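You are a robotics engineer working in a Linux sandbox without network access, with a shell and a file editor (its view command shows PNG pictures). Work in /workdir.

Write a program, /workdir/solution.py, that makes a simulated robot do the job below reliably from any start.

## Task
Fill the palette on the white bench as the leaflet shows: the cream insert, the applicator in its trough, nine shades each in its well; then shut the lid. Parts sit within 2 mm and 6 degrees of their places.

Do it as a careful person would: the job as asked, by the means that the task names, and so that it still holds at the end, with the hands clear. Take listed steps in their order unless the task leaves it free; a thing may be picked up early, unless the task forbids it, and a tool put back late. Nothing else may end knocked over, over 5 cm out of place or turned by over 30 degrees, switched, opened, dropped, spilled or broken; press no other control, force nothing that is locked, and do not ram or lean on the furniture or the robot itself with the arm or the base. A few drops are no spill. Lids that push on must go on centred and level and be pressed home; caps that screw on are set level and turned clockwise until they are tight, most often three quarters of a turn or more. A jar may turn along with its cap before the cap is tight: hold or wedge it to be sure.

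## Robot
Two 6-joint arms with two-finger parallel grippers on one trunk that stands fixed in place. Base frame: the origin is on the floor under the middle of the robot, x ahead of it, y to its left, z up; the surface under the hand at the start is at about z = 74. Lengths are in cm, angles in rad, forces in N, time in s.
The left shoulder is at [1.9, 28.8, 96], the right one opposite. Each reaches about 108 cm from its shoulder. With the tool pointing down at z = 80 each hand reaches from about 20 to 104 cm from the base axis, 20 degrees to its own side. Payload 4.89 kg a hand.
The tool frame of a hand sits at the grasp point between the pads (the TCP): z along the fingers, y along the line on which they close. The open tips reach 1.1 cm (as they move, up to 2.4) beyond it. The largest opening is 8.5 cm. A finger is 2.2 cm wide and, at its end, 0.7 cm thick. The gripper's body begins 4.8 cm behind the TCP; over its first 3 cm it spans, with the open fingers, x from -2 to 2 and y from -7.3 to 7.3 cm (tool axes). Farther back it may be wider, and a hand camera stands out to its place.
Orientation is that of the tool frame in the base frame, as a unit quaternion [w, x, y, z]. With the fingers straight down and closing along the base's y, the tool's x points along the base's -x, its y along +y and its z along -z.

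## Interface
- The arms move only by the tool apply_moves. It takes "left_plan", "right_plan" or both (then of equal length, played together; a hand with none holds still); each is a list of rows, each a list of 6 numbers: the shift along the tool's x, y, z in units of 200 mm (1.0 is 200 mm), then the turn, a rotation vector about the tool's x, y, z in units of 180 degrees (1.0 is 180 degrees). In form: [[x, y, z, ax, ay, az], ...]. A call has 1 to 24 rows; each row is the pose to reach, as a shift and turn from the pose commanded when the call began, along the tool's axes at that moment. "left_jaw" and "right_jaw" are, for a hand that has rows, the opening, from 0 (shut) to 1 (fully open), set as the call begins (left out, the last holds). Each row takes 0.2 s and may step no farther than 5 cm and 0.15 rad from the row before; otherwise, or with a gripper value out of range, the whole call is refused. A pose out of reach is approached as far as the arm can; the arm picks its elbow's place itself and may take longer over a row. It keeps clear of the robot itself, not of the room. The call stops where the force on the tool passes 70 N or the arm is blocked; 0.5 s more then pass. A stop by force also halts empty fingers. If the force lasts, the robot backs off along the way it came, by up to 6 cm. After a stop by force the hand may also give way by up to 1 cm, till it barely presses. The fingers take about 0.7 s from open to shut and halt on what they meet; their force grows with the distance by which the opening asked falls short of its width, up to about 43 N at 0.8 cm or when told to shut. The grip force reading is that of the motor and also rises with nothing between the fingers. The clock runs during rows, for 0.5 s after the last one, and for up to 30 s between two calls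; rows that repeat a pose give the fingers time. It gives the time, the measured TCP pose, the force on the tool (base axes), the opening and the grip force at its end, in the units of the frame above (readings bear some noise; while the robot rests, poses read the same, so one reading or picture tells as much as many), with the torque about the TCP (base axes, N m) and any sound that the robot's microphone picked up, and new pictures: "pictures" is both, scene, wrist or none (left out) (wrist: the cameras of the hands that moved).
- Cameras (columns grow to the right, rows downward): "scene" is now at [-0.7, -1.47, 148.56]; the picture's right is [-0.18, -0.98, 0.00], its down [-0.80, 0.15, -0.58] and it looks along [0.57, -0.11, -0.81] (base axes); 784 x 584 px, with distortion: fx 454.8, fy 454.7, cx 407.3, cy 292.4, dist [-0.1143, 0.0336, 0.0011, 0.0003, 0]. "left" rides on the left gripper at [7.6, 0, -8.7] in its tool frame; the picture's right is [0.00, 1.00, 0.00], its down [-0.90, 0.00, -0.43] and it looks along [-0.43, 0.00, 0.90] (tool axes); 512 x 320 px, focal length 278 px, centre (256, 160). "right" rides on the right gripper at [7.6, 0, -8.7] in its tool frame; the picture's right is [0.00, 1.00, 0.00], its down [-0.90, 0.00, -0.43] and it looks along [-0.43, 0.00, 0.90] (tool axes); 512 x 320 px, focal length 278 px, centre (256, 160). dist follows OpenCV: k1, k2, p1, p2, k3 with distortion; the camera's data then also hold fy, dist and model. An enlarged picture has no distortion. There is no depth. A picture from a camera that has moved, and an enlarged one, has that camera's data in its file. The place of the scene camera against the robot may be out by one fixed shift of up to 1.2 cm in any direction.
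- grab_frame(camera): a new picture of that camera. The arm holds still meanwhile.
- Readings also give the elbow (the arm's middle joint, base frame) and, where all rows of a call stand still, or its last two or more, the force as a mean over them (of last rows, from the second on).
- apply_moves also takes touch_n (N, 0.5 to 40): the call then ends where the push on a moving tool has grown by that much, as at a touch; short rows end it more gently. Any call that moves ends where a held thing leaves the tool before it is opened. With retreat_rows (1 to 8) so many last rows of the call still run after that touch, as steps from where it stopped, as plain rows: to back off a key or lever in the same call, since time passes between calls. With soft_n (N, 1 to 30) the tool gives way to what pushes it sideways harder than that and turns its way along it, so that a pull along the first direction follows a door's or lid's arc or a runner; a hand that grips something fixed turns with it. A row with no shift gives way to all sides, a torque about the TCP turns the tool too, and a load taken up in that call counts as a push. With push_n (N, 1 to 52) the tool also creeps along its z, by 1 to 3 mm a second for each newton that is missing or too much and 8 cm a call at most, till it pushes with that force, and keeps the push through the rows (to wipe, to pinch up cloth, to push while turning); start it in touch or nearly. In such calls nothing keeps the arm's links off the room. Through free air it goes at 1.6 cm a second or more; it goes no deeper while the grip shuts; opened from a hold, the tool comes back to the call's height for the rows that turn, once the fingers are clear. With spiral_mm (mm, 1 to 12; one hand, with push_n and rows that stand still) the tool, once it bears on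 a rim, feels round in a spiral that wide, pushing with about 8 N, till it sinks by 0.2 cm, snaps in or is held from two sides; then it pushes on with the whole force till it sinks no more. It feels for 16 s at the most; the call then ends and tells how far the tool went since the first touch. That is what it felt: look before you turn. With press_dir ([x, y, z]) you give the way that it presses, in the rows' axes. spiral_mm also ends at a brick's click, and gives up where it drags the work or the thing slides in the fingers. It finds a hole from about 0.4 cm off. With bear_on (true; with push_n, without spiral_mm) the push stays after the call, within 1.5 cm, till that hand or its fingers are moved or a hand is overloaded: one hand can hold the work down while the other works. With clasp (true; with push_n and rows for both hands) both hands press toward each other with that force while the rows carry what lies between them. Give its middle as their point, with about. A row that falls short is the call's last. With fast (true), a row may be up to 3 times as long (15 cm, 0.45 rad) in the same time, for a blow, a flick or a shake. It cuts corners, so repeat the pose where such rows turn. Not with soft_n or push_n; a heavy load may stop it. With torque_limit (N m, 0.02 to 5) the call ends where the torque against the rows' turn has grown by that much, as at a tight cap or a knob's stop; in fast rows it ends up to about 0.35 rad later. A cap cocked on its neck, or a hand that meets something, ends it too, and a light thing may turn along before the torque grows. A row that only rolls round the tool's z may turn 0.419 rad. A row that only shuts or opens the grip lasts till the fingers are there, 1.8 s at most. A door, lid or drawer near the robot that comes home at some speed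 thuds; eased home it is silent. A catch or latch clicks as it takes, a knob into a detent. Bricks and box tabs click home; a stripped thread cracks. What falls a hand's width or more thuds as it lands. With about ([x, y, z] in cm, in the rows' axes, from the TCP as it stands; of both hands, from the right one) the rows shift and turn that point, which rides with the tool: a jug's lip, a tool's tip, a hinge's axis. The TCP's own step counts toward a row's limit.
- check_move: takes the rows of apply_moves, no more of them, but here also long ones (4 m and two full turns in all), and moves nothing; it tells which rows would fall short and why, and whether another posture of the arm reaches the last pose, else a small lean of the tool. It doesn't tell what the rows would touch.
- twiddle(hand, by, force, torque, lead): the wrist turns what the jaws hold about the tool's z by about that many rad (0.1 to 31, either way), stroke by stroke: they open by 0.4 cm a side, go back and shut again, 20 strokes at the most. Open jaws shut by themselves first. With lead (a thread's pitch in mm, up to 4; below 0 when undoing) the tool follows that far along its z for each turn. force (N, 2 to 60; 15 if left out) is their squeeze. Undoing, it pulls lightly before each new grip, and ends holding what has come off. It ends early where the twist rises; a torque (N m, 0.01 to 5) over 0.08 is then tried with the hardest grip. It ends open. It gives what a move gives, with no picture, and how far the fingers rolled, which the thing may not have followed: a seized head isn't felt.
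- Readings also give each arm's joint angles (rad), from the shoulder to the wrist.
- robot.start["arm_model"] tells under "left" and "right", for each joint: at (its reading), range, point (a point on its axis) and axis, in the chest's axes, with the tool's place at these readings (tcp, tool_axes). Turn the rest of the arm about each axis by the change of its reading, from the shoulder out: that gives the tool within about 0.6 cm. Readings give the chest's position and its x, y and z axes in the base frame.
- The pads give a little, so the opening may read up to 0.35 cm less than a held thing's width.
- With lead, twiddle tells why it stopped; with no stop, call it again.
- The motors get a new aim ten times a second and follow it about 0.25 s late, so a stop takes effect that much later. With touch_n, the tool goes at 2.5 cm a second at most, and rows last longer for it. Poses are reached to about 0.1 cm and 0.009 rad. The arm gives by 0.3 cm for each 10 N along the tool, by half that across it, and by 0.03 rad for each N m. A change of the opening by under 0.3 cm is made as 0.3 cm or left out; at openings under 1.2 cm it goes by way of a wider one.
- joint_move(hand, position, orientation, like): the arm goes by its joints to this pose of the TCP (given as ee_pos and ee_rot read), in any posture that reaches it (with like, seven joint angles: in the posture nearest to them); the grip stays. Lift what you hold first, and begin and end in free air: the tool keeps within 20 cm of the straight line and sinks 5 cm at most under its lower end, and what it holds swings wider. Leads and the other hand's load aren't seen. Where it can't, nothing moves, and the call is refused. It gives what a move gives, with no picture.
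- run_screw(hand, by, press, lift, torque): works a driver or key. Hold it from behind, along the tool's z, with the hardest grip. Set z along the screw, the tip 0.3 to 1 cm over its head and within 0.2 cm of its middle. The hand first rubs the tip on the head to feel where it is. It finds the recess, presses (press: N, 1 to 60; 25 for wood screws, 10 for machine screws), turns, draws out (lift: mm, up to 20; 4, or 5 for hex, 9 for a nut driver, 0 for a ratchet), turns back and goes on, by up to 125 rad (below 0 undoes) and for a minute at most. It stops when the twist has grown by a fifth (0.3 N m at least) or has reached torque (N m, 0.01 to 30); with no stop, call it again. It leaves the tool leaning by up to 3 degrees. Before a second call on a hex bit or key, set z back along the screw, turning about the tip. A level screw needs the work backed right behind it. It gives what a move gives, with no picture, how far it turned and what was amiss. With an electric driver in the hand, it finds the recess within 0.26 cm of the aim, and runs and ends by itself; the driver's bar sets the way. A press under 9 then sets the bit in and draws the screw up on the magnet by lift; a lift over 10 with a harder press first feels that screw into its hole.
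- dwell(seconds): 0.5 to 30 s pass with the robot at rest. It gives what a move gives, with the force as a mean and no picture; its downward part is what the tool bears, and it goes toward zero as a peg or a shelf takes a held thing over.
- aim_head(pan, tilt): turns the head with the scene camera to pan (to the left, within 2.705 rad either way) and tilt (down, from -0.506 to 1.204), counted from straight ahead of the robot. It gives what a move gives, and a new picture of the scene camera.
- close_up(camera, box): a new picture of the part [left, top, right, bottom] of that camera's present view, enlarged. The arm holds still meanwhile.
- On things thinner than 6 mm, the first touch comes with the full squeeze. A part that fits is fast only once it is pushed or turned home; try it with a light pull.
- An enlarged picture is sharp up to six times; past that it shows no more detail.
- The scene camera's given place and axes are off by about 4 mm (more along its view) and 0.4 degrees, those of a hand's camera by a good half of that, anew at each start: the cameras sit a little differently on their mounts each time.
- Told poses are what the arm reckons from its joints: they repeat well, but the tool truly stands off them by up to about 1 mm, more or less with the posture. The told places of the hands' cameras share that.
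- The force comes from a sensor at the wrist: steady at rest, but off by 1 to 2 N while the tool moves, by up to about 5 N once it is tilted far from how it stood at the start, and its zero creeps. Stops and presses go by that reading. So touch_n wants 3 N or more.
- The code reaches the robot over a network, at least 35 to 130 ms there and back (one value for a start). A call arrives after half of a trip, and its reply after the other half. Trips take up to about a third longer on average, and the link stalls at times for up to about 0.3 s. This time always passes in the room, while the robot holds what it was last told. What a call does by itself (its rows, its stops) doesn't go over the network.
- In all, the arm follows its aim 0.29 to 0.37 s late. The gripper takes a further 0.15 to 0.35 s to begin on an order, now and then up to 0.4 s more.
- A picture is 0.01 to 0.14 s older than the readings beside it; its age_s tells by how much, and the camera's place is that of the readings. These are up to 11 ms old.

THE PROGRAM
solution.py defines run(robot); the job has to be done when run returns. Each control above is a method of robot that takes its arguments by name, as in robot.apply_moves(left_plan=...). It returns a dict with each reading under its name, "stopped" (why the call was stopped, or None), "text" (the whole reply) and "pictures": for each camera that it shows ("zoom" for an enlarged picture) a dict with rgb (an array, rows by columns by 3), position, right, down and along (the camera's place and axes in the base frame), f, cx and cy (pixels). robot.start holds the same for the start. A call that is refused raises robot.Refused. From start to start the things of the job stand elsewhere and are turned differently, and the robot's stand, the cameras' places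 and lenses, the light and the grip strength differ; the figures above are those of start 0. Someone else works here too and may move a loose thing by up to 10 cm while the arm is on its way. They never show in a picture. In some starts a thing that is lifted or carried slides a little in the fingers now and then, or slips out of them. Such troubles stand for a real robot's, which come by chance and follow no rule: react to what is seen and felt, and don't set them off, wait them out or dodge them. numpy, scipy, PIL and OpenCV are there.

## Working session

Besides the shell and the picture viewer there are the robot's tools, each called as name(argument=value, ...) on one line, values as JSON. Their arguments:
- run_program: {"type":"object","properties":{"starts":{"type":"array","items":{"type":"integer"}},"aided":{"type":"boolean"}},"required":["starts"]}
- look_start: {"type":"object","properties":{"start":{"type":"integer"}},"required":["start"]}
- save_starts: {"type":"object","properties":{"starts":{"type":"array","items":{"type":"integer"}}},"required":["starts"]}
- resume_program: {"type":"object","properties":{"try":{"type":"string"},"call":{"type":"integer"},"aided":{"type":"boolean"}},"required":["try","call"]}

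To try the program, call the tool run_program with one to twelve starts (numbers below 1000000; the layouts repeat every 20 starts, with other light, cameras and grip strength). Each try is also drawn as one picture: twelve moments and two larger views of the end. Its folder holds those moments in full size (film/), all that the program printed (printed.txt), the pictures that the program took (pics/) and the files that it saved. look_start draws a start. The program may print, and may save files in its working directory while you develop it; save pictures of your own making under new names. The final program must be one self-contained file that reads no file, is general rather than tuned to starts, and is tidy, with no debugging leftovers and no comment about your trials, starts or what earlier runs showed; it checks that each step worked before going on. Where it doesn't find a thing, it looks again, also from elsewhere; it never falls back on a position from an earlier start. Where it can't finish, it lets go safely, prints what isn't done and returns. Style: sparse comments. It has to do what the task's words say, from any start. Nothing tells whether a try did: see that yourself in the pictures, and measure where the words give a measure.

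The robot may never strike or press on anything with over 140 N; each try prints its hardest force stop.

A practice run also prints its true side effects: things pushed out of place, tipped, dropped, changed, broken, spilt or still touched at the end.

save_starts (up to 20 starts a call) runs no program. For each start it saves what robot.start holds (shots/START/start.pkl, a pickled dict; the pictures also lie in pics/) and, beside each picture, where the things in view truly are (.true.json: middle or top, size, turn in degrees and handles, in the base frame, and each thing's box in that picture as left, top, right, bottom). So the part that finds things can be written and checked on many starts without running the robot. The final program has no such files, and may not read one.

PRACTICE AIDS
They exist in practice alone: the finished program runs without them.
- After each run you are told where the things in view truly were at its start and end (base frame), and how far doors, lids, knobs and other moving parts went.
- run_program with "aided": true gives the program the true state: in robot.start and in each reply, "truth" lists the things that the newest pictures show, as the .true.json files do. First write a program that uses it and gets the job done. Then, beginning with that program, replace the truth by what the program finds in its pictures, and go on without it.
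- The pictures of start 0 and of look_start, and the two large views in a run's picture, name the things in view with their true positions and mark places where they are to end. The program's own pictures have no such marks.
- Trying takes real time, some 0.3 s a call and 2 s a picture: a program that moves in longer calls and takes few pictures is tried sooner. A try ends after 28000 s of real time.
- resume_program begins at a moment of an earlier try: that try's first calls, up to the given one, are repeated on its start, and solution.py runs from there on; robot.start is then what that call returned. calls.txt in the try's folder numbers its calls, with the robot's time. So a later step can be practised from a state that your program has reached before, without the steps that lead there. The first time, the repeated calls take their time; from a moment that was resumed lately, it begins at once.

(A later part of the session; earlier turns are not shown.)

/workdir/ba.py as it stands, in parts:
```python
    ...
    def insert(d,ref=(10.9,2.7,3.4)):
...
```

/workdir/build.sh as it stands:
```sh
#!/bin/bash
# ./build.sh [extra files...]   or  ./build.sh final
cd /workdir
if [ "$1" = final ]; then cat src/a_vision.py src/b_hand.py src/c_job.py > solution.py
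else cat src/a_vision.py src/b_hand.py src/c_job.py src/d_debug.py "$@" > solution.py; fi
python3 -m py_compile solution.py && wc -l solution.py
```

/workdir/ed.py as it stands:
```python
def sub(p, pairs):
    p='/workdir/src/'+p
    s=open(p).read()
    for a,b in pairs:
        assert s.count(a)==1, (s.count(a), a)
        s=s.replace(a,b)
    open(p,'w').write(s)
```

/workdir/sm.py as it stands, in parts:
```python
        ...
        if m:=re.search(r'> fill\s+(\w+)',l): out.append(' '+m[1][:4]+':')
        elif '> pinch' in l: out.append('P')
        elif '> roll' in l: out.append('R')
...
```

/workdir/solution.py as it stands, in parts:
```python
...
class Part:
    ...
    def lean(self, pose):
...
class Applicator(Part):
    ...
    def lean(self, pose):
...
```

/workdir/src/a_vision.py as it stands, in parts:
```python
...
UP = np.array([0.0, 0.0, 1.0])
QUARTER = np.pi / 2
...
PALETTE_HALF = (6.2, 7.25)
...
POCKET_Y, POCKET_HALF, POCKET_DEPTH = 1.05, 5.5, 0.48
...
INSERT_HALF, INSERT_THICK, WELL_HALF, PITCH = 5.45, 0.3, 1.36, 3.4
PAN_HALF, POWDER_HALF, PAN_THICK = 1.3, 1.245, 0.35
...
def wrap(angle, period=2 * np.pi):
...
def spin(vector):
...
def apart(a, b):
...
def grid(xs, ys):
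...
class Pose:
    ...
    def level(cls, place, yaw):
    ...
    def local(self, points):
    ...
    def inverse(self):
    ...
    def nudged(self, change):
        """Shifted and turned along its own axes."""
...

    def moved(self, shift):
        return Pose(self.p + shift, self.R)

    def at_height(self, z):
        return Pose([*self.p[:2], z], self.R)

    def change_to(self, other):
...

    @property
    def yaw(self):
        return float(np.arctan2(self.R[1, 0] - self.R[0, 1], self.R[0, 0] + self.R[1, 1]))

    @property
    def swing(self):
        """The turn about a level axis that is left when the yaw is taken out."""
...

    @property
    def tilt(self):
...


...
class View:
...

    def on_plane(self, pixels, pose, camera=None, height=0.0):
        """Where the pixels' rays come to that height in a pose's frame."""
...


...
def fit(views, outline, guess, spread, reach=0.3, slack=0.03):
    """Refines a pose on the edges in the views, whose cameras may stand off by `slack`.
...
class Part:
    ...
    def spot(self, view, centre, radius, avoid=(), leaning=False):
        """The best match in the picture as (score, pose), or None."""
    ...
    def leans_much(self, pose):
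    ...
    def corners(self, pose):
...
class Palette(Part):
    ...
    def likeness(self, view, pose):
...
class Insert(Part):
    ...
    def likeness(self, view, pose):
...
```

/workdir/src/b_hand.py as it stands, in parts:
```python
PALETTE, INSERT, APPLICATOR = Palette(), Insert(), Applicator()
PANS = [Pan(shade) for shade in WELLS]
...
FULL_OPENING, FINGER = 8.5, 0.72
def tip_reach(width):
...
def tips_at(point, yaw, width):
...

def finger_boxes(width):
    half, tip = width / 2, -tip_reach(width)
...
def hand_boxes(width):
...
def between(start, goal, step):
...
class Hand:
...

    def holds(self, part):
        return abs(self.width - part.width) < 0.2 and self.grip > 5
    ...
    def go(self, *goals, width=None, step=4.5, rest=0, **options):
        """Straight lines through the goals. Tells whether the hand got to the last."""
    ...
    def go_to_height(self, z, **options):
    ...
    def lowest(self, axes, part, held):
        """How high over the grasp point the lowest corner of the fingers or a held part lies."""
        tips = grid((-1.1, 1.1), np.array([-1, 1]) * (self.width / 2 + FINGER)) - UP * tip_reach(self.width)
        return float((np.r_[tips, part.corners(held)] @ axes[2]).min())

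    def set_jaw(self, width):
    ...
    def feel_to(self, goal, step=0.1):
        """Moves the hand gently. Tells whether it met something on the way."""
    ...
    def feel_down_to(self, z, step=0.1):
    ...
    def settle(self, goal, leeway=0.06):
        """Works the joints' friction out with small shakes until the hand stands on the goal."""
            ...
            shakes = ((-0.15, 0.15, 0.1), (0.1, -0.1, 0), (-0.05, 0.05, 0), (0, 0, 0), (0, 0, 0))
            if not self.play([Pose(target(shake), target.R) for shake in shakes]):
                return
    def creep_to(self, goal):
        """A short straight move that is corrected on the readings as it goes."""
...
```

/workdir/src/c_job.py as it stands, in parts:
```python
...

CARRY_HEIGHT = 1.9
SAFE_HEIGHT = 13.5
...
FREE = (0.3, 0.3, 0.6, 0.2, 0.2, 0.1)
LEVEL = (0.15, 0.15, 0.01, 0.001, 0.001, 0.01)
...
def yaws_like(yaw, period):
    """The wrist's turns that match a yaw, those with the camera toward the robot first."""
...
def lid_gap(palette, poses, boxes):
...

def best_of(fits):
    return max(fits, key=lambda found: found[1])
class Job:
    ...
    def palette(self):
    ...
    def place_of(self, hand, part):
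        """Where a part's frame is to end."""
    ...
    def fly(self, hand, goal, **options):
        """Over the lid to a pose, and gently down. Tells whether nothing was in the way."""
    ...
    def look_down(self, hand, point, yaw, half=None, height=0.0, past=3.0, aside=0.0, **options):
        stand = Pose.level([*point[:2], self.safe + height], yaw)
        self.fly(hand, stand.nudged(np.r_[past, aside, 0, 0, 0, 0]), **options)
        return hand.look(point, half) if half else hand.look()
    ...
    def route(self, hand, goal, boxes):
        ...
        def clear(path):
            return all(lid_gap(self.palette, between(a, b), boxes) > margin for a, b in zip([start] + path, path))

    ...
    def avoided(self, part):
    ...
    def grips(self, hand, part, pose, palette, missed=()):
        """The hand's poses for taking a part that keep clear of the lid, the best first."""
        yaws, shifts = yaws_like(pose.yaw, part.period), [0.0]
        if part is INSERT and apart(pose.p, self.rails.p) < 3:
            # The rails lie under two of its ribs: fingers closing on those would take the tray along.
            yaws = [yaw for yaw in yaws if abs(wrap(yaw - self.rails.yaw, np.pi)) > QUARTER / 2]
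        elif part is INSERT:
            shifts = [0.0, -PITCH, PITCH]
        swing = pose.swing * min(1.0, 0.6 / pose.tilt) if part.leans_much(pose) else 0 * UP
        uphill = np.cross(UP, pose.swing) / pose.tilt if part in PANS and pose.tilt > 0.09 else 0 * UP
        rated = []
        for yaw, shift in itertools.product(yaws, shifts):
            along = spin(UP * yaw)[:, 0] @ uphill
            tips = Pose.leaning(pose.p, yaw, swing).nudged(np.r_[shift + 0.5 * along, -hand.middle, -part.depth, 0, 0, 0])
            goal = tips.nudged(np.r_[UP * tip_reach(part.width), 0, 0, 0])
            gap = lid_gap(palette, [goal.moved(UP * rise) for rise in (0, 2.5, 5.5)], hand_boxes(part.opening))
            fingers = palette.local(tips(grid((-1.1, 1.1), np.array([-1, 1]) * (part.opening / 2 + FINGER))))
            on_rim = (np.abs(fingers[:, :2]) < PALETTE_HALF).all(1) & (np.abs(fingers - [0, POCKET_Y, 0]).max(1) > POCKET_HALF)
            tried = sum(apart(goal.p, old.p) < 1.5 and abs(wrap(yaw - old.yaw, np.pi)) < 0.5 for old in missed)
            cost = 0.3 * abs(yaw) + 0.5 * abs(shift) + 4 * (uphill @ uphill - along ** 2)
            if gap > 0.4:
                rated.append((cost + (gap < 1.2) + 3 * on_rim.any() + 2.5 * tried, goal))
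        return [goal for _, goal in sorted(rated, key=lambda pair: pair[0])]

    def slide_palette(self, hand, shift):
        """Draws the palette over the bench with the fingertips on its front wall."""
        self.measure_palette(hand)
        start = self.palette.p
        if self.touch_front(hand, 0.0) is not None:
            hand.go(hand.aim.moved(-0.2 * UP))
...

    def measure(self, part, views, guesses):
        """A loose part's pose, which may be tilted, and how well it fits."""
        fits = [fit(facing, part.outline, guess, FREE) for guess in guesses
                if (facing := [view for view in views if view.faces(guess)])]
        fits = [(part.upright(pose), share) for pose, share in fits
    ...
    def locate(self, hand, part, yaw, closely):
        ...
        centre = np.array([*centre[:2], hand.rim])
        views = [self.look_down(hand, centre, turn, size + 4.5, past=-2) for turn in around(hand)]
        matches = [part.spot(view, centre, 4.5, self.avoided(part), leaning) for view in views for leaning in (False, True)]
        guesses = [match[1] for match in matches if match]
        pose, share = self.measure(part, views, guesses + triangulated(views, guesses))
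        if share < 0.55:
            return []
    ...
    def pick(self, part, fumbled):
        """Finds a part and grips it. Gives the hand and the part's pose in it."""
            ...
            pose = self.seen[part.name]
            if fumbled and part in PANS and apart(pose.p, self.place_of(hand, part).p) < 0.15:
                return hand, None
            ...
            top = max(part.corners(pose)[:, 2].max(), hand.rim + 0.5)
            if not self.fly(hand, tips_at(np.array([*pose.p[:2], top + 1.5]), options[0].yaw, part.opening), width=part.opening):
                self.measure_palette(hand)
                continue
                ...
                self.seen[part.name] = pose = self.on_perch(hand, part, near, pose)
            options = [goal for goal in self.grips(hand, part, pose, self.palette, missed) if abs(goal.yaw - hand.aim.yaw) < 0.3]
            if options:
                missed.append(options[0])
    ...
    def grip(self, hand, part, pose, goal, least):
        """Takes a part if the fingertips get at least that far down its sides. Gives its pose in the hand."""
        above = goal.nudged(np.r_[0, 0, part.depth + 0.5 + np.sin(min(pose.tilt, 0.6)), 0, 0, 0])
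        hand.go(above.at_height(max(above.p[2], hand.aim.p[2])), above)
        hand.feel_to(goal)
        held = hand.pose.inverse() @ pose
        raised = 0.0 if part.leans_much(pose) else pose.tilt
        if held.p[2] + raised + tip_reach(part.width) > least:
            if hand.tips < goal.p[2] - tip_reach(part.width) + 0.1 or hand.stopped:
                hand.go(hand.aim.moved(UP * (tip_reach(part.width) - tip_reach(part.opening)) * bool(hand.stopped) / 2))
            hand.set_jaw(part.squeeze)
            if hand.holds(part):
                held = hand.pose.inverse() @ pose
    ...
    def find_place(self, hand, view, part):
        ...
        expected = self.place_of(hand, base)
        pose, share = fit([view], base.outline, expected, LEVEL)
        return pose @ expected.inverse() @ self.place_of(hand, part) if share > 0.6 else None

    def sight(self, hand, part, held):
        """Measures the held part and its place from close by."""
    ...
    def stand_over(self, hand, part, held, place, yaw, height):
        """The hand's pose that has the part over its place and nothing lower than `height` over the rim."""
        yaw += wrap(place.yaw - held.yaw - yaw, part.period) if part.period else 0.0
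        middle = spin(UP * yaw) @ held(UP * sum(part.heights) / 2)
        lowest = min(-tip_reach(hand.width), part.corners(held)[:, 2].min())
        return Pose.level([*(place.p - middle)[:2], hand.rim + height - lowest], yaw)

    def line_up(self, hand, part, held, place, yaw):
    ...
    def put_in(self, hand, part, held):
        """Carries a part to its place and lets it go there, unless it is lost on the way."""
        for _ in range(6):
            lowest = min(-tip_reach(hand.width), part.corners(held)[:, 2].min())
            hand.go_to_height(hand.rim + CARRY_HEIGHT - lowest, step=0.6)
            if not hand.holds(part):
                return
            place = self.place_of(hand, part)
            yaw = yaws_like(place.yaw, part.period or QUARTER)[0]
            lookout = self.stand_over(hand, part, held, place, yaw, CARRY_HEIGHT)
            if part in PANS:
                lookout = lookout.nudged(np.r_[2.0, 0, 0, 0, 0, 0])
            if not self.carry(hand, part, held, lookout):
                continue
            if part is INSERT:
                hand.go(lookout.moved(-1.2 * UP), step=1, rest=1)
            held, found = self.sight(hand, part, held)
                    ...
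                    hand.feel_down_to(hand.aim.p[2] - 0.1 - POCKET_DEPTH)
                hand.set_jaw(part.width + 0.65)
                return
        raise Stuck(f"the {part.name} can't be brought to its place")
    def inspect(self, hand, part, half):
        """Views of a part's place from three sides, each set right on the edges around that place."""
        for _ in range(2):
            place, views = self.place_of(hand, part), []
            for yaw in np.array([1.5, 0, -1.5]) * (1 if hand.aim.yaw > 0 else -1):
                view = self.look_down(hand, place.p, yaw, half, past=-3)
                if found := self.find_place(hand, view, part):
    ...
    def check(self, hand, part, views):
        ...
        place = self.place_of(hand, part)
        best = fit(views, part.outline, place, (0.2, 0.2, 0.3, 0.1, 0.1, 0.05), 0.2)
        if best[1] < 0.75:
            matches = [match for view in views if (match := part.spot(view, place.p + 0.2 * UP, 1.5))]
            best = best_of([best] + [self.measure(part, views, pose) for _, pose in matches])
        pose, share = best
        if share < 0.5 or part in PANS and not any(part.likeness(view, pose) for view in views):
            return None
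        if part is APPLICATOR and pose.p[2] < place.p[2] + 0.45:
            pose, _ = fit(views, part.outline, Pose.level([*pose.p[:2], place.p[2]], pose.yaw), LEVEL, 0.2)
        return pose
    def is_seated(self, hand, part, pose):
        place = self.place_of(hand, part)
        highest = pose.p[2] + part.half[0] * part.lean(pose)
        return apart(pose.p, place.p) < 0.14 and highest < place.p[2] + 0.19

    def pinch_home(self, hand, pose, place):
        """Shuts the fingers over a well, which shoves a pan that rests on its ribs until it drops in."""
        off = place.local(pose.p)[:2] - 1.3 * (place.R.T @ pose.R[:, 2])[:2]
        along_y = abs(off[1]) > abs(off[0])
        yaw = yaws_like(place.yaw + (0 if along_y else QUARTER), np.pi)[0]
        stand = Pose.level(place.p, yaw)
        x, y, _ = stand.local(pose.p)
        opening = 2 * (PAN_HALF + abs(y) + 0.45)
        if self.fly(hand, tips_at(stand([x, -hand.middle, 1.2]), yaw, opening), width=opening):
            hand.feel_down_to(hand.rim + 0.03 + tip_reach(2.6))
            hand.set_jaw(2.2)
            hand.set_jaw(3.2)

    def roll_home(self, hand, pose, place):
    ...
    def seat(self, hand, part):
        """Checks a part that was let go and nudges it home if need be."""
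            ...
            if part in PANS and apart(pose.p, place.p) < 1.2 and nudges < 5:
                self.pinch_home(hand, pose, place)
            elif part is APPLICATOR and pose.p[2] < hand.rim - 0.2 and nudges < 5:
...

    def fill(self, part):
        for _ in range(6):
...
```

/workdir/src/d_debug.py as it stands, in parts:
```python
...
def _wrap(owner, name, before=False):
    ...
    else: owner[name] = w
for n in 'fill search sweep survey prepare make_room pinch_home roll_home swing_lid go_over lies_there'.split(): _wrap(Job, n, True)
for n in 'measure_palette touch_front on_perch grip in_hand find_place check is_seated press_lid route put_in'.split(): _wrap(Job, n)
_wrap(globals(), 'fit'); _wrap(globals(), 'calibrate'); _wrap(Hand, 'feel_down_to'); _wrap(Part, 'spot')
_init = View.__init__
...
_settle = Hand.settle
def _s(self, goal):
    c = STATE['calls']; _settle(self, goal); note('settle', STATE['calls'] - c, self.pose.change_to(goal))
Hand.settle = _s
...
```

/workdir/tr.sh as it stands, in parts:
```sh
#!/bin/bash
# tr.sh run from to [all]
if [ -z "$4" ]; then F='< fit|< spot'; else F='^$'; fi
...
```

```bash
cd /workdir && cp -r src src_v2 && python3 - <<'E'
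from ed import sub
sub('a_vision.py',[
('''    def on_plane(self, pixels''','''    def at_height(self, point, z):
        """Where the ray through a point comes to that height."""
        ray = point - self.camera.p
        return self.camera.p + ray * (z - self.camera.p[2]) / ray[2]

    def on_plane(self, pixels'''),
])
sub('b_hand.py',[
('''    def holds(self, part):''','''    @property
    def sides(self):
        """Three turns of the wrist that show a thing from different sides, the nearest first."""
        return np.array([1.5, 0, -1.5]) * (1 if self.aim.yaw > 0 else -1)

    def holds(self, part):'''),
])
sub('c_job.py',[
('CARRY_HEIGHT = 1.9','CARRY_HEIGHT = 1.4'),
('''            return all(lid_gap(self.palette, between(a, b), boxes) > margin for a, b in zip([start] + path, path))''',
 '''            return all(lid_gap(self.palette, between(a, b, 2), boxes) > margin for a, b in zip([start] + path, path))'''),
('''        yaws, shifts = yaws_like(pose.yaw, part.period), [0.0]
        if part is INSERT and apart(pose.p, self.rails.p) < 3:
            # The rails lie under two of its ribs: fingers closing on those would take the tray along.
            yaws = [yaw for yaw in yaws if abs(wrap(yaw - self.rails.yaw, np.pi)) > QUARTER / 2]
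        elif part is INSERT:
            shifts = [0.0, -PITCH, PITCH]
        swing = pose.swing * min(1.0, 0.6 / pose.tilt) if part.leans_much(pose) else 0 * UP
        uphill = np.cross(UP, pose.swing) / pose.tilt if part in PANS and pose.tilt > 0.09 else 0 * UP
        rated = []
        for yaw, shift in itertools.product(yaws, shifts):
            along = spin(UP * yaw)[:, 0] @ uphill
            tips = Pose.leaning(pose.p, yaw, swing).nudged(np.r_[shift + 0.5 * along, -hand.middle, -part.depth, 0, 0, 0])
            goal = tips.nudged(np.r_[UP * tip_reach(part.width), 0, 0, 0])
            gap = lid_gap(palette, [goal.moved(UP * rise) for rise in (0, 2.5, 5.5)], hand_boxes(part.opening))
            fingers = palette.local(tips(grid((-1.1, 1.1), np.array([-1, 1]) * (part.opening / 2 + FINGER))))
            on_rim = (np.abs(fingers[:, :2]) < PALETTE_HALF).all(1) & (np.abs(fingers - [0, POCKET_Y, 0]).max(1) > POCKET_HALF)
            tried = sum(apart(goal.p, old.p) < 1.5 and abs(wrap(yaw - old.yaw, np.pi)) < 0.5 for old in missed)
            cost = 0.3 * abs(yaw) + 0.5 * abs(shift) + 4 * (uphill @ uphill - along ** 2)
            if gap > 0.4:
                rated.append((cost + (gap < 1.2) + 3 * on_rim.any() + 2.5 * tried, goal))
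        return [goal for _, goal in sorted(rated, key=lambda pair: pair[0])]
''','''        yaws, shifts = yaws_like(pose.yaw, part.period), [0.0]
        if part is INSERT:
            # Fingers closing on the ribs that lie on the tray's rails would take the tray along.
            rails = self.rails_bearing(pose)
            yaws, shifts = [yaw for yaw in yaws if abs(wrap(yaw - rails, np.pi)) > QUARTER / 2], [0.0, -PITCH, PITCH]
        swing = pose.swing * min(1.0, 0.6 / pose.tilt) if part.leans_much(pose) else 0 * UP
        uphill = np.cross(UP, pose.swing) / pose.tilt if part in PANS and pose.tilt > 0.09 else 0 * UP
        rated = []
        for yaw, shift in itertools.product(yaws, shifts):
            along = spin(UP * yaw)[:, 0] @ uphill
            tips = Pose.leaning(pose.p, yaw, swing).advanced([shift + 0.5 * along, -hand.middle, -part.depth])
            goal = tips.advanced(UP * tip_reach(part.width))
            gap = lid_gap(palette, [goal.moved(UP * rise) for rise in (0, 2.5, 5.5)], hand_boxes(part.opening))
            fingers = palette.local(tips(tip_corners(part.opening)))
            blocked = over_rim(fingers).any() and fingers[:, 2].min() < -0.1
            tried = sum(apart(goal.p, old.p) < 1.5 and abs(wrap(yaw - old.yaw, np.pi)) < 0.5 for old in missed)
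            cost = 0.3 * abs(yaw) + 0.5 * abs(shift) + 4 * (uphill @ uphill - along ** 2)
            if gap > 0.4:
                rated.append((cost + (gap < 1.2) + 3 * blocked + 2.5 * tried, goal))
        return [goal for _, goal in sorted(rated, key=lambda pair: pair[0])]

    def rails_bearing(self, insert):
        """The rails under the insert point to the nearest pan."""
        ways = [self.seen[pan.name].p - insert.p for pan in PANS if pan.name in self.seen]
        x, y, _ = min(ways, key=np.linalg.norm, default=insert.R[:, 0])
        return np.arctan2(y, x)
'''),
('''def best_of(fits):''','''def over_rim(points):
    """Which points, in the palette's frame, lie over it but not over its pocket."""
    in_pocket = np.abs(points[:, :2] - [0, POCKET_Y]).max(1) < POCKET_HALF
    return (np.abs(points[:, :2]) < PALETTE_HALF).all(1) & ~in_pocket


def best_of(fits):'''),
('''        views = [self.look_down(hand, centre, turn, size + 4.5, past=-2) for turn in around(hand)]
        matches = [part.spot(view, centre, 4.5, self.avoided(part), leaning) for view in views for leaning in (False, True)]
        guesses = [match[1] for match in matches if match]
        pose, share = self.measure(part, views, guesses + triangulated(views, guesses))
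''','''        views = [self.look_down(hand, centre, turn, size + 4.5, past=-2) for turn in hand.sides]
        guesses = [Pose(view.at_height(match[1].p, hand.rim + height), match[1].R)
                   for view, leaning in itertools.product(views, (False, True))
                   if (match := part.spot(view, centre, 4.5, self.avoided(part), leaning))
                   for height in (-0.7, -0.1, 0.5)]
        pose, share = self.measure(part, views, guesses)
'''),
('''            if not self.fly(hand, tips_at(np.array([*pose.p[:2], top + 1.5]), options[0].yaw, part.opening), width=part.opening):
''','''            above = tips_at(np.array([*pose.p[:2], top + 1.5]), options[0].yaw, part.opening)
            if not self.fly(hand, above, width=part.opening):
'''),
('''            options = [goal for goal in self.grips(hand, part, pose, self.palette, missed) if abs(goal.yaw - hand.aim.yaw) < 0.3]
''','''            options = self.grips(hand, part, pose, self.palette, missed)
            options = [goal for goal in options if abs(goal.yaw - above.yaw) < 0.3]
'''),
('''        above = goal.nudged(np.r_[0, 0, part.depth + 0.5 + np.sin(min(pose.tilt, 0.6)), 0, 0, 0])
        hand.go(above.at_height(max(above.p[2], hand.aim.p[2])), above)
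        hand.feel_to(goal)
        held = hand.pose.inverse() @ pose
        raised = 0.0 if part.leans_much(pose) else pose.tilt
        if held.p[2] + raised + tip_reach(part.width) > least:
            if hand.tips < goal.p[2] - tip_reach(part.width) + 0.1 or hand.stopped:
                hand.go(hand.aim.moved(UP * (tip_reach(part.width) - tip_reach(part.opening)) * bool(hand.stopped) / 2))
            hand.set_jaw(part.squeeze)
''','''        above = goal.advanced(UP * (part.depth + 0.5 + np.sin(min(pose.tilt, 0.6))))
        hand.go(above.at_height(max(above.p[2], hand.aim.p[2])), above)
        touched = hand.feel_to(goal)
        raised = 0.0 if part.leans_much(pose) else pose.tilt
        if hand.pose.local(pose.p)[2] + raised + tip_reach(part.width) > least:
            if touched:
                hand.go(hand.aim.advanced(UP * (tip_reach(part.width) - tip_reach(part.opening))))
            hand.set_jaw(part.squeeze)
'''),
('''        pose, share = fit([view], base.outline, expected, LEVEL)
        return pose @ expected.inverse() @ self.place_of(hand, part) if share > 0.6 else None
''','''        pose, share = fit([view], base.outline, expected, LEVEL)
        unmoved = apart(pose.p, expected.p) < 0.15 and abs(expected.change_to(pose)[5]) < 0.012
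        return pose @ expected.inverse() @ self.place_of(hand, part) if share > (0.6 if unmoved else 0.85) else None
'''),
('''        """The hand's pose that has the part over its place and nothing lower than `height` over the rim."""
        yaw += wrap(place.yaw - held.yaw - yaw, part.period) if part.period else 0.0
        middle = spin(UP * yaw) @ held(UP * sum(part.heights) / 2)
        lowest = min(-tip_reach(hand.width), part.corners(held)[:, 2].min())
        return Pose.level([*(place.p - middle)[:2], hand.rim + height - lowest], yaw)
''','''        """The hand's pose that has the part level over its place and nothing lower than `height` over the rim."""
        yaw += wrap(place.yaw - held.yaw - yaw, part.period) if part.period else 0.0
        axes = spin(UP * yaw) @ spin(-held.swing * part.leans_much(held))
        middle = axes @ held(UP * sum(part.heights) / 2)
        return Pose([*(place.p - middle)[:2], hand.rim + height - hand.lowest(axes, part, held)], axes)
'''),
('''            lowest = min(-tip_reach(hand.width), part.corners(held)[:, 2].min())
            hand.go_to_height(hand.rim + CARRY_HEIGHT - lowest, step=0.6)
''','''            hand.go_to_height(hand.rim + CARRY_HEIGHT - hand.lowest(hand.aim.R, part, held), step=0.6)
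'''),
('''            if part in PANS:
                lookout = lookout.nudged(np.r_[2.0, 0, 0, 0, 0, 0])
''',''),
('''                hand.go(lookout.moved(-1.2 * UP), step=1, rest=1)''','''                hand.go(lookout.moved(-0.7 * UP), step=1, rest=1)'''),
('''                hand.set_jaw(part.width + 0.65)
''','''                # Barely open, the pads guide the part as it drops.
                hand.set_jaw(part.width + 0.15)
                hand.set_jaw(part.width + 0.65)
'''),
('''            for yaw in np.array([1.5, 0, -1.5]) * (1 if hand.aim.yaw > 0 else -1):''','''            for yaw in hand.sides:'''),
('''        best = fit(views, part.outline, place, (0.2, 0.2, 0.3, 0.1, 0.1, 0.05), 0.2)
        if best[1] < 0.75:
            matches = [match for view in views if (match := part.spot(view, place.p + 0.2 * UP, 1.5))]
            best = best_of([best] + [self.measure(part, views, pose) for _, pose in matches])
        pose, share = best
        if share < 0.5 or part in PANS and not any(part.likeness(view, pose) for view in views):
            return None
''','''        pose, share = self.measure(part, views, [place], (0.2, 0.2, 0.3, 0.1, 0.1, 0.05), 0.2, 0.005)
        if share < 0.75:
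            guesses = [match[1] for view in views if (match := part.spot(view, place.p + 0.2 * UP, 1.5))]
            pose, share = best_of([(pose, share), self.measure(part, views, guesses, FREE, 0.3, 0.005)])
        if share < 0.5:
            return None
'''),
('''    def measure(self, part, views, guesses):
        """A loose part's pose, which may be tilted, and how well it fits."""
        fits = [fit(facing, part.outline, guess, FREE) for guess in guesses
''','''    def measure(self, part, views, guesses, spread=FREE, reach=0.3, slack=0.03):
        """A loose part's pose, which may be tilted, and how well it fits."""
        fits = [fit(facing, part.outline, guess, spread, reach, slack) for guess in guesses
'''),
('''Pose.level([*pose.p[:2], place.p[2]], pose.yaw), LEVEL, 0.2)''','''Pose.level([*pose.p[:2], place.p[2]], pose.yaw), LEVEL, 0.2, 0.005)'''),
('''part.half[0] * part.lean(pose)''','''part.half[0] * pose.tilt'''),
('''    def pinch_home(self, hand, pose, place):
        """Shuts the fingers over a well, which shoves a pan that rests on its ribs until it drops in."""
        off = place.local(pose.p)[:2] - 1.3 * (place.R.T @ pose.R[:, 2])[:2]
        along_y = abs(off[1]) > abs(off[0])
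        yaw = yaws_like(place.yaw + (0 if along_y else QUARTER), np.pi)[0]
        stand = Pose.level(place.p, yaw)
        x, y, _ = stand.local(pose.p)
        opening = 2 * (PAN_HALF + abs(y) + 0.45)
        if self.fly(hand, tips_at(stand([x, -hand.middle, 1.2]), yaw, opening), width=opening):
            hand.feel_down_to(hand.rim + 0.03 + tip_reach(2.6))
            hand.set_jaw(2.2)
            hand.set_jaw(3.2)
''','''    def shove_home(self, hand, part, pose, place):
        """Cages a pan that rests on the ribs, shoves it over its well and, if it is askew, pinches it square."""
        off = place.local(pose.p)[:2] - PAN_HALF * (place.R.T @ pose.R[:, 2])[:2]
        axis = int(abs(off[1]) > abs(off[0]))
        yaw = yaws_like(place.yaw + QUARTER * (1 - axis), np.pi)[0]
        skew = abs(wrap(pose.yaw - place.yaw, QUARTER)) if part.period else 0.0
        play = 0.3 + PAN_HALF * (np.cos(skew) + np.sin(skew) - 1)
        opening = part.width + 2 * play
        well = Pose.level([*place.p[:2], hand.rim + 0.04 + tip_reach(opening)], yaw).advanced([0, -hand.middle, 0])
        x, y, _ = well.local(pose.p) - [0, hand.middle, 0]
        start = well.advanced([x, y, 0])
        if not self.fly(hand, start.moved(UP), width=opening):
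            return
        hand.settle(start.moved(0.5 * UP))
        if hand.feel_down_to(start.p[2]) and hand.tips > hand.rim + 0.12:
            return
        hand.creep_to(well.advanced([x, -play * np.sign(well.R[:, 1] @ place.R[:, axis] * off[axis]), 0]))
        if skew > 0.04:
            hand.creep_to(well.advanced([x, 0, tip_reach(part.width) - tip_reach(opening)]))
            hand.set_jaw(part.squeeze)
            hand.set_jaw(part.width + 0.15)
            hand.set_jaw(opening)
'''),
('''self.pinch_home(hand, pose, place)''','''self.shove_home(hand, part, pose, place)'''),
('''        for _ in range(6):
            hand, held = self.pick(part)
            self.put_in(hand, part, held)
            self.seen[part.name] = Pose.level([*hand.pose.p[:2], hand.rim], hand.pose.yaw)
            if hand.width < part.width + 0.3:
                hand.set_jaw(part.opening)
            if apart(hand.pose.p, self.place_of(hand, part).p) < 6 and self.seat(hand, part):
''','''        for tries in range(7):
            hand, held = self.pick(part, fumbled or tries > 0)
            if held:
                self.put_in(hand, part, held)
                self.seen[part.name] = Pose.level((hand.pose @ held).at_height(hand.rim).p, hand.pose.yaw)
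                if hand.width < part.width + 0.3:
                    hand.set_jaw(part.opening)
            if apart(self.seen[part.name].p, self.place_of(hand, part).p) < 3 and self.seat(hand, part):
'''),
('''    def fill(self, part):''','''    def fill(self, part, fumbled):'''),
('''        for _ in range(2):
            for part in list(self.left_to_do):
                self.fill(part)
''','''        for again in (False, True):
            for part in list(self.left_to_do):
                self.fill(part, again)
'''),
('''if fumbled and part in PANS and apart(pose.p, self.place_of(hand, part).p) < 0.15:''','''if fumbled and apart(pose.p, self.place_of(hand, part).p) < 0.15:'''),
('''        stand = Pose.level([*point[:2], self.safe + height], yaw)
        self.fly(hand, stand.nudged(np.r_[past, aside, 0, 0, 0, 0]), **options)''','''        self.fly(hand, Pose.level([*point[:2], self.safe + height], yaw).advanced([past, aside, 0]), **options)'''),
])
sub('a_vision.py',[
('''    def moved(self, shift):''','''    def advanced(self, shift):
        """Shifted along its own axes."""
        return Pose(self(shift), self.R)

    def moved(self, shift):'''),
])
sub('b_hand.py',[
('''def finger_boxes(width):''','''def tip_corners(width):
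    return grid((-1.1, 1.1), np.array([-1, 1]) * (width / 2 + FINGER))


def finger_boxes(width):'''),
('''        tips = grid((-1.1, 1.1), np.array([-1, 1]) * (self.width / 2 + FINGER)) - UP * tip_reach(self.width)
''','''        tips = tip_corners(self.width) - UP * tip_reach(self.width)
'''),
('''[Pose(target(shake), target.R) for shake in shakes]''','''[target.advanced(shake) for shake in shakes]'''),
])
sub('d_debug.py',[
('pinch_home roll_home','shove_home locate roll_home'),
('''def _s(self, goal):
    c = STATE['calls']; _settle(self, goal)''','''def _s(self, goal, *a):
    c = STATE['calls']; _settle(self, goal, *a)'''),
("_wrap(Hand, 'feel_down_to')","_wrap(Hand, 'feel_to'); _wrap(Hand, 'creep_to')"),
("'measure_palette touch_front","'measure measure_palette touch_front"),
])
E
sed -i "s/'> pinch' in l/'> shove' in l/" sm.py; ./build.sh; awk 'length>120{print FILENAME": "FNR}' src/[abc]*.py; python3 -m pyflakes solution.py 2>&1 | head
```

```text
1432 solution.py
python3.13: No module named pyflakes
```

```bash
cd /workdir && python3 - <<'E'
from ed import sub
sub('c_job.py',[('''if fumbled and apart(pose.p''','''if fumbled and part in PANS and apart(pose.p''')])
E
./build.sh
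```

```text
1432 solution.py
```

run_program(starts=[0,9], aided=true)

```text
start 0: the program ran to its end; ended at 817 s after 465 calls; force stops 0; side effects: none; picture: runs/015_start0/film.png
truly, at the start (base frame, cm): papaya palette middle [48.0, -8.3, 74.6], turned -127.0 degrees; nine well insert middle [59.9, -35.1, 75.4], turned -90.0 degrees; square ivory matte pan middle [42.1, 27.3, 75.5], turned -85.0 degrees; round peach metallic pan middle [50.5, -35.1, 75.5], turned -90.0 degrees; square lemon shimmer pan middle [44.5, -28.3, 75.5], turned -90.0 degrees; square pink metallic pan middle [49.2, 14.3, 75.5], turned -85.0 degrees; round coral red matte pan middle [42.7, 20.6, 75.5], turned -85.0 degrees; square marigold satin pan middle [44.4, -41.9, 75.5], turned -90.0 degrees; square lilac matte pan middle [48.1, 27.8, 75.5], turned -85.0 degrees; round berry glitter pan middle [50.5, -28.3, 75.5], turned -90.0 degrees; round cocoa satin pan middle [43.2, 13.8, 75.5], turned -85.0 degrees; sponge applicator middle [58.3, 21.8, 75.6], turned -175.0 degrees; square lagoon matte pan middle [50.4, -41.9, 75.5], turned -90.0 degrees; square fern shimmer pan middle [48.6, 21.0, 75.5], turned -85.0 degrees; left eyeshadow tray middle [52.2, 21.3, 74.8], turned -85.0 degrees; right eyeshadow tray middle [54.1, -35.1, 74.6], turned -90.0 degrees
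truly, at the end (base frame, cm): papaya palette middle [48.0, -8.3, 74.6], turned -126.0 degrees; nine well insert middle [48.7, -9.0, 74.9], turned 144.0 degrees; square ivory matte pan middle [53.4, -8.3, 74.9], turned -127.0 degrees; round peach metallic pan middle [51.5, -10.9, 74.9], turned -126.0 degrees; square lemon shimmer pan middle [49.5, -13.7, 74.9], turned -126.0 degrees; square pink metallic pan middle [50.7, -6.3, 74.9], turned -126.0 degrees; round coral red matte pan middle [48.7, -9.0, 74.9], turned -124.0 degrees; square marigold satin pan middle [46.7, -11.6, 74.9], turned -126.0 degrees; square lilac matte pan middle [48.0, -4.2, 74.9], turned -126.0 degrees; round berry glitter pan middle [46.0, -6.9, 74.9], turned -126.0 degrees; round cocoa satin pan middle [43.9, -9.7, 74.9], turned -127.0 degrees; sponge applicator middle [43.3, -5.0, 74.7], turned -37.0 degrees; square lagoon matte pan middle [50.4, -41.9, 75.5], turned -90.0 degrees; right eyeshadow tray middle [54.1, -35.1, 74.6], turned -90.0 degrees; round cobalt metallic pan middle [44.5, -35.1, 75.5], turned -90.0 degrees
truly, parts that move: papaya palette lid turns from 0 (shut) to 140 (open) degrees: 140 at the start, -0 to 140 on the way, -0 at the end

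start 9: the program ran to its end; ended at 851 s after 482 calls; force stops 0; side effects: none; picture: runs/015_start9/film.png
truly, at the start (base frame, cm): papaya palette middle [52.7, -10.1, 74.6], turned -13.0 degrees; nine well insert middle [62.1, -35.3, 75.4], turned -92.0 degrees; square ivory matte pan middle [45.5, 22.1, 75.5], turned -88.0 degrees; round peach metallic pan middle [52.7, -35.0, 75.5], turned -92.0 degrees; square lemon shimmer pan middle [46.9, -28.1, 75.5], turned -92.0 degrees; square pink metallic pan middle [52.0, 8.8, 75.5], turned -88.0 degrees; round coral red matte pan middle [45.7, 15.3, 75.5], turned -88.0 degrees; square marigold satin pan middle [46.5, -41.7, 75.5], turned -92.0 degrees; square lilac matte pan middle [51.5, 22.4, 75.5], turned -88.0 degrees; round berry glitter pan middle [52.9, -28.2, 75.5], turned -92.0 degrees; round cocoa satin pan middle [46.0, 8.5, 75.5], turned -88.0 degrees; sponge applicator middle [61.4, 15.9, 75.6], turned -178.0 degrees; square lagoon matte pan middle [52.5, -41.8, 75.5], turned -92.0 degrees; round cobalt metallic pan middle [46.7, -34.9, 75.5], turned -92.0 degrees; papaya palette lid middle [55.5, 2.5, 79.7], turned to 140.0 degrees (shut 0.0, open 140.0); right eyeshadow tray middle [56.3, -35.1, 74.6], turned -92.0 degrees
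truly, at the end (base frame, cm): papaya palette middle [51.3, -13.2, 74.6], turned -7.0 degrees; nine well insert middle [51.5, -12.1, 74.9], turned 173.0 degrees; square ivory matte pan middle [48.7, -8.3, 74.9], turned -97.0 degrees; round peach metallic pan middle [51.9, -8.8, 74.9], turned -97.0 degrees; square lemon shimmer pan middle [55.3, -9.2, 74.9], turned -97.0 degrees; square pink metallic pan middle [48.1, -11.7, 74.9], turned -8.0 degrees; round coral red matte pan middle [51.5, -12.2, 74.9], turned -98.0 degrees; square marigold satin pan middle [54.9, -12.5, 74.9], turned -97.0 degrees; square lilac matte pan middle [47.7, -15.1, 74.9], turned -97.0 degrees; round berry glitter pan middle [51.1, -15.5, 74.9], turned -98.0 degrees; round cocoa satin pan middle [54.4, -15.9, 74.9], turned -61.0 degrees; sponge applicator middle [50.5, -18.9, 74.7], turned -98.0 degrees; square lagoon matte pan middle [52.5, -41.9, 75.5], turned -92.0 degrees; round cobalt metallic pan middle [46.7, -34.9, 75.5], turned -92.0 degrees; right eyeshadow tray middle [56.3, -35.2, 74.6], turned -92.0 degrees
truly, parts that move: papaya palette lid turns from 0 (shut) to 140 (open) degrees: 140 at the start, -0 to 140 on the way, -0 at the end
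```

```bash
cd /workdir && python3 sm.py 015; ./tr.sh 015_start9 0 135 | head -90
```

```text
015_start0 l inse:g+ appl:g+ ivor:g+ peac:g+ lemo:g+ pink:g+ cora:g+ mari:g+ lila:g+ berr:g+ coco:g+ OVER:+++++-++-+-+++ LID:{heard: click@452}+
015_start9 l inse:g+ appl:g+ ivor:g+ peac:g+ lemo:g+ pink:DSg+ cora:g+ mari:g+ lila:g+ berr:g+ coco:g+ OVER:+++++++-++++ LID:{heard: click@468}+
[2] > survey (palette insert applicator ivory peach lemon pink coral marigold lilac berry cocoa)
[8] > lies_there applicator <61.38 15.88 75.40 y92.0>
[12] < lies_there -> True
[12] < survey -> True
[12] > fill insert False
[13] > prepare right
[15] < measure_palette right -> V8
[18] < feel_to right <51.37 -15.59 76.69 y77.2 t0.001> 0.10 -> True
[18] < touch_front right 0.00 -> 75.20
[28] < calibrate ((V9 <52.06 -10.00 75.20 y-12.0>) (V10 <52.06 -10.28 75.20 y-12.0>) (V11 <52.06 -9.71 75.20 y-12.0>) (V12 <52.63 -10.00 75.20 y-12.0>)) <52.63 -10.00 75.
[28] < prepare -> None
[28] > locate right insert -1.57 False
[30] < locate -> (V13)
[34] < measure insert (V13 V14) (<62.05 -35.26 75.60 y88.3 t0.010>) -> (<62.03 -35.31 75.62 y88.3 t0.001> 1.00)
[34] < on_perch right insert V14 <62.03 -35.31 75.62 y88.3 t0.001> -> <62.01 -35.35 75.61 y88.3 t0.001>
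[36] < feel_to right <62.01 -35.35 77.18 y88.3> -> False
[37] jaw 3.65 -> 4.03 18.50 lift 1.00 <62.05 -35.36 77.16 y88.2 t0.004>
[37] < grip right insert <62.01 -35.35 75.61 y88.3 t0.001> <62.01 -35.35 77.18 y88.3> 0.27 -> <0.00 0.00 -1.55 y0.0 t0.004>
[38] < route right <52.77 -9.17 78.82 y-12.9> arr -> (<52.77 -9.17 78.82 y-12.9>)
[41] < in_hand right V15 insert <0.00 0.00 -1.55 y0.0 t0.004> -> <0.04 -0.03 -1.55 y0.0 t0.003>
[41] TRUE held insert [ 0.196 0.025 -1.54 ] tilt 0 est <0.04 -0.03 -1.55 y0.0 t0.003>
[42] < find_place right V16 insert -> <52.73 -9.12 75.02 y-13.0>
[46] < feel_to right <52.71 -9.08 77.50 y-13.1 t0.001> 0.15 -> False
[46] settle 0 [ 0.008 -0.018 0.004 0.002 0. 0.002]
[47] < in_hand right V18 insert <0.04 -0.03 -1.55 y0.0 t0.003> -> <0.03 -0.03 -1.55 y-0.0 t0.006>
[47] TRUE held insert [ 0.213 0.012 -1.55 ] tilt 0 est <0.03 -0.03 -1.55 y-0.0 t0.006>
[48] < find_place right V19 insert -> <52.72 -9.11 75.02 y-13.1>
[49] < feel_to right <52.70 -9.07 76.92 y-13.1 t0.002> 0.10 -> True
[50] jaw 4.23 -> 4.24 0.10 lift 0.80 <52.72 -9.06 77.02 y-13.1 t0.002>
[51] jaw 4.73 -> 4.77 0.00 lift 1.00 <52.72 -9.06 77.02 y-13.1 t0.002>
[51] < put_in right insert <0.00 0.00 -1.55 y0.0 t0.004> -> None
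[55] < find_place right V20 insert -> <52.75 -9.18 75.03 y-13.0 t0.002>
[57] < find_place right V21 insert -> <52.73 -9.18 75.02 y-13.0>
[59] < find_place right V22 insert -> <52.81 -9.17 75.02 y-13.0>
[59] < measure insert (V20 V21 V22) (<52.77 -9.17 75.02 y-12.9>) (0.20 0.20 0.30 0.10 0.10 0.05) 0.20 0.01 -> (<52.80 -9.17 75.07 y-13.1 t0.002> 1.00)
[59] < check right insert (V20 V21 V22) -> <52.80 -9.17 75.07 y-13.1 t0.002>
[59] < is_seated right insert <52.80 -9.17 75.07 y-13.1 t0.002> -> True
[59] < fill -> None
[59] > fill applicator False
[60] > prepare left
[62] < measure_palette left -> V23
[65] < feel_to left <51.20 -15.61 76.69 y77.0 t0.001> 0.10 -> True
[65] < touch_front left 0.00 -> 75.14
[75] < calibrate ((V24 <52.19 -9.99 75.14 y-16.0>) (V25 <52.47 -10.27 75.14 y-12.0>) (V26 <52.19 -9.99 75.14 y-12.0>) (V27 <52.76 -9.99 75.14 y-12.0>)) <52.47 -9.99 75.14
[75] < prepare -> None
[75] > locate left applicator -1.54 False
[77] < locate -> (V28)
[80] < measure applicator (V28 V29) (<61.37 15.85 75.53 y92.0 t0.001>) -> (<61.38 15.90 75.67 y92.0 t0.011> 1.00)
[80] < on_perch left applicator V29 <61.38 15.90 75.67 y92.0 t0.011> -> <61.39 15.85 75.56 y92.0>
[82] < feel_to left <61.39 15.85 77.42 y-88.0> -> False
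[83] jaw 0.30 -> 0.67 35.80 lift 0.50 <61.38 15.86 77.42 y-87.6 t0.004>
[83] < grip left applicator <61.39 15.85 75.56 y92.0> <61.39 15.85 77.42 y-88.0> 0.27 -> <0.01 0.00 -1.86 y-0.0 t0.004>
[84] < route left <51.27 -15.80 78.95 y-12.9> arr -> (<39.04 11.36 78.96 y-87.7> <51.27 -15.80 78.95 y-12.9>)
[87] < in_hand left V30 applicator <0.01 0.00 -1.86 y-0.0 t0.004> -> <0.01 0.08 -1.86 y0.4 t0.015>
[87] TRUE held applicator [ 0.119 0.123 -1.79 ] tilt 90 est <0.01 0.08 -1.86 y0.4 t0.015>
[88] < find_place left V31 applicator -> <51.23 -15.72 74.64 y-12.9>
[92] < feel_to left <51.17 -15.77 77.63 y-13.4 t0.001> 0.15 -> False
[99] settle 7 [ 0.055 0.008 0.016 0.002 -0.002 0.001]
[100] < in_hand left V33 applicator <0.01 0.08 -1.86 y0.4 t0.015> -> <0.02 0.09 -1.85 y0.2 t0.018>
[100] TRUE held applicator [ 0.128 0.126 -1.81 ] tilt 90 est <0.02 0.09 -1.85 y0.2 t0.018>
[101] < find_place left V34 applicator -> <51.25 -15.72 74.64 y-12.9>
[108] settle 7 [-0.009 0.025 -0.014 -0.001 0.008 -0.003]
[109] < in_hand left V35 applicator <0.02 0.09 -1.85 y0.2 t0.018> -> <0.01 0.08 -1.85 y0.3 t0.017>
[109] TRUE held applicator [ 0.069 0.038 -1.741] tilt 89 est <0.01 0.08 -1.85 y0.3 t0.017>
[110] < find_place left V36 applicator -> <51.25 -15.71 74.64 y-12.9>
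[111] jaw 0.85 -> 0.80 0.00 lift -0.50 <51.20 -15.82 77.64 y-13.0 t0.008>
[112] jaw 1.35 -> 1.41 0.00 lift -0.30 <51.20 -15.82 77.64 y-13.0 t0.008>
[112] < put_in left applicator <0.01 0.00 -1.86 y-0.0 t0.004> -> None
[116] < find_place left V37 applicator -> <51.30 -15.80 74.64 y-12.8>
[118] < find_place left V38 applicator -> <51.28 -15.73 74.64 y-12.9>
[120] < find_place left V39 applicator -> <51.27 -15.80 74.64 y-12.9>
[120] < measure applicator (V37 V38 V39) (<51.28 -15.81 74.64 y-12.9>) (0.20 0.20 0.30 0.10 0.10 0.05) 0.20 0.01 -> (<51.22 -15.80 74.80 y-13.0 t0.002> 0.97)
[120] < check left applicator (V37 V38 V39) -> <51.25 -15.80 74.68 y-13.0>
[120] < is_seated left applicator <51.25 -15.80 74.68 y-13.0> -> True
[120] < fill -> None
[120] > fill ivory False
[120] > locate left ivory 0.00 False
[122] < locate -> (V40)
[125] < measure ivory (V40 V41) (<45.49 22.05 75.52 y2.2 t0.003>) -> (<45.44 22.08 75.71 y2.4 t0.054> 0.94)
[125] < on_perch left ivory V41 <45.44 22.08 75.71 y2.4 t0.054> -> <45.49 22.13 75.59 y2.4>
[127] < feel_to left <45.50 22.05 77.28 y2.4> -> False
[128] jaw 2.20 -> 2.56 18.30 lift 0.40 <45.53 22.02 77.30 y2.2 t0.010>
[128] < grip left ivory <45.49 22.13 75.59 y2.4> <45.50 22.05 77.28 y2.4> 0.27 -> <-0.04 0.08 -1.71 y0.0 t0.010>
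[129] < route left <50.27 -5.19 78.93 y-12.9> arr -> (<42.21 -1.67 78.93 y2.2> <50.27 -5.19 78.93 y-12.9>)
[132] < in_hand left V42 ivory <-0.04 0.08 -1.71 y0.0 t0.010> -> <-0.06 0.07 -1.71 y0.2 t0.019>
[132] TRUE held ivory [ 0.042 0.075 -1.615] tilt 1 est <-0.06 0.07 -1.71 y0.2 t0.019>
[132] < find_place left V42 ivory -> <50.26 -5.07 75.01 y-13.0>
```

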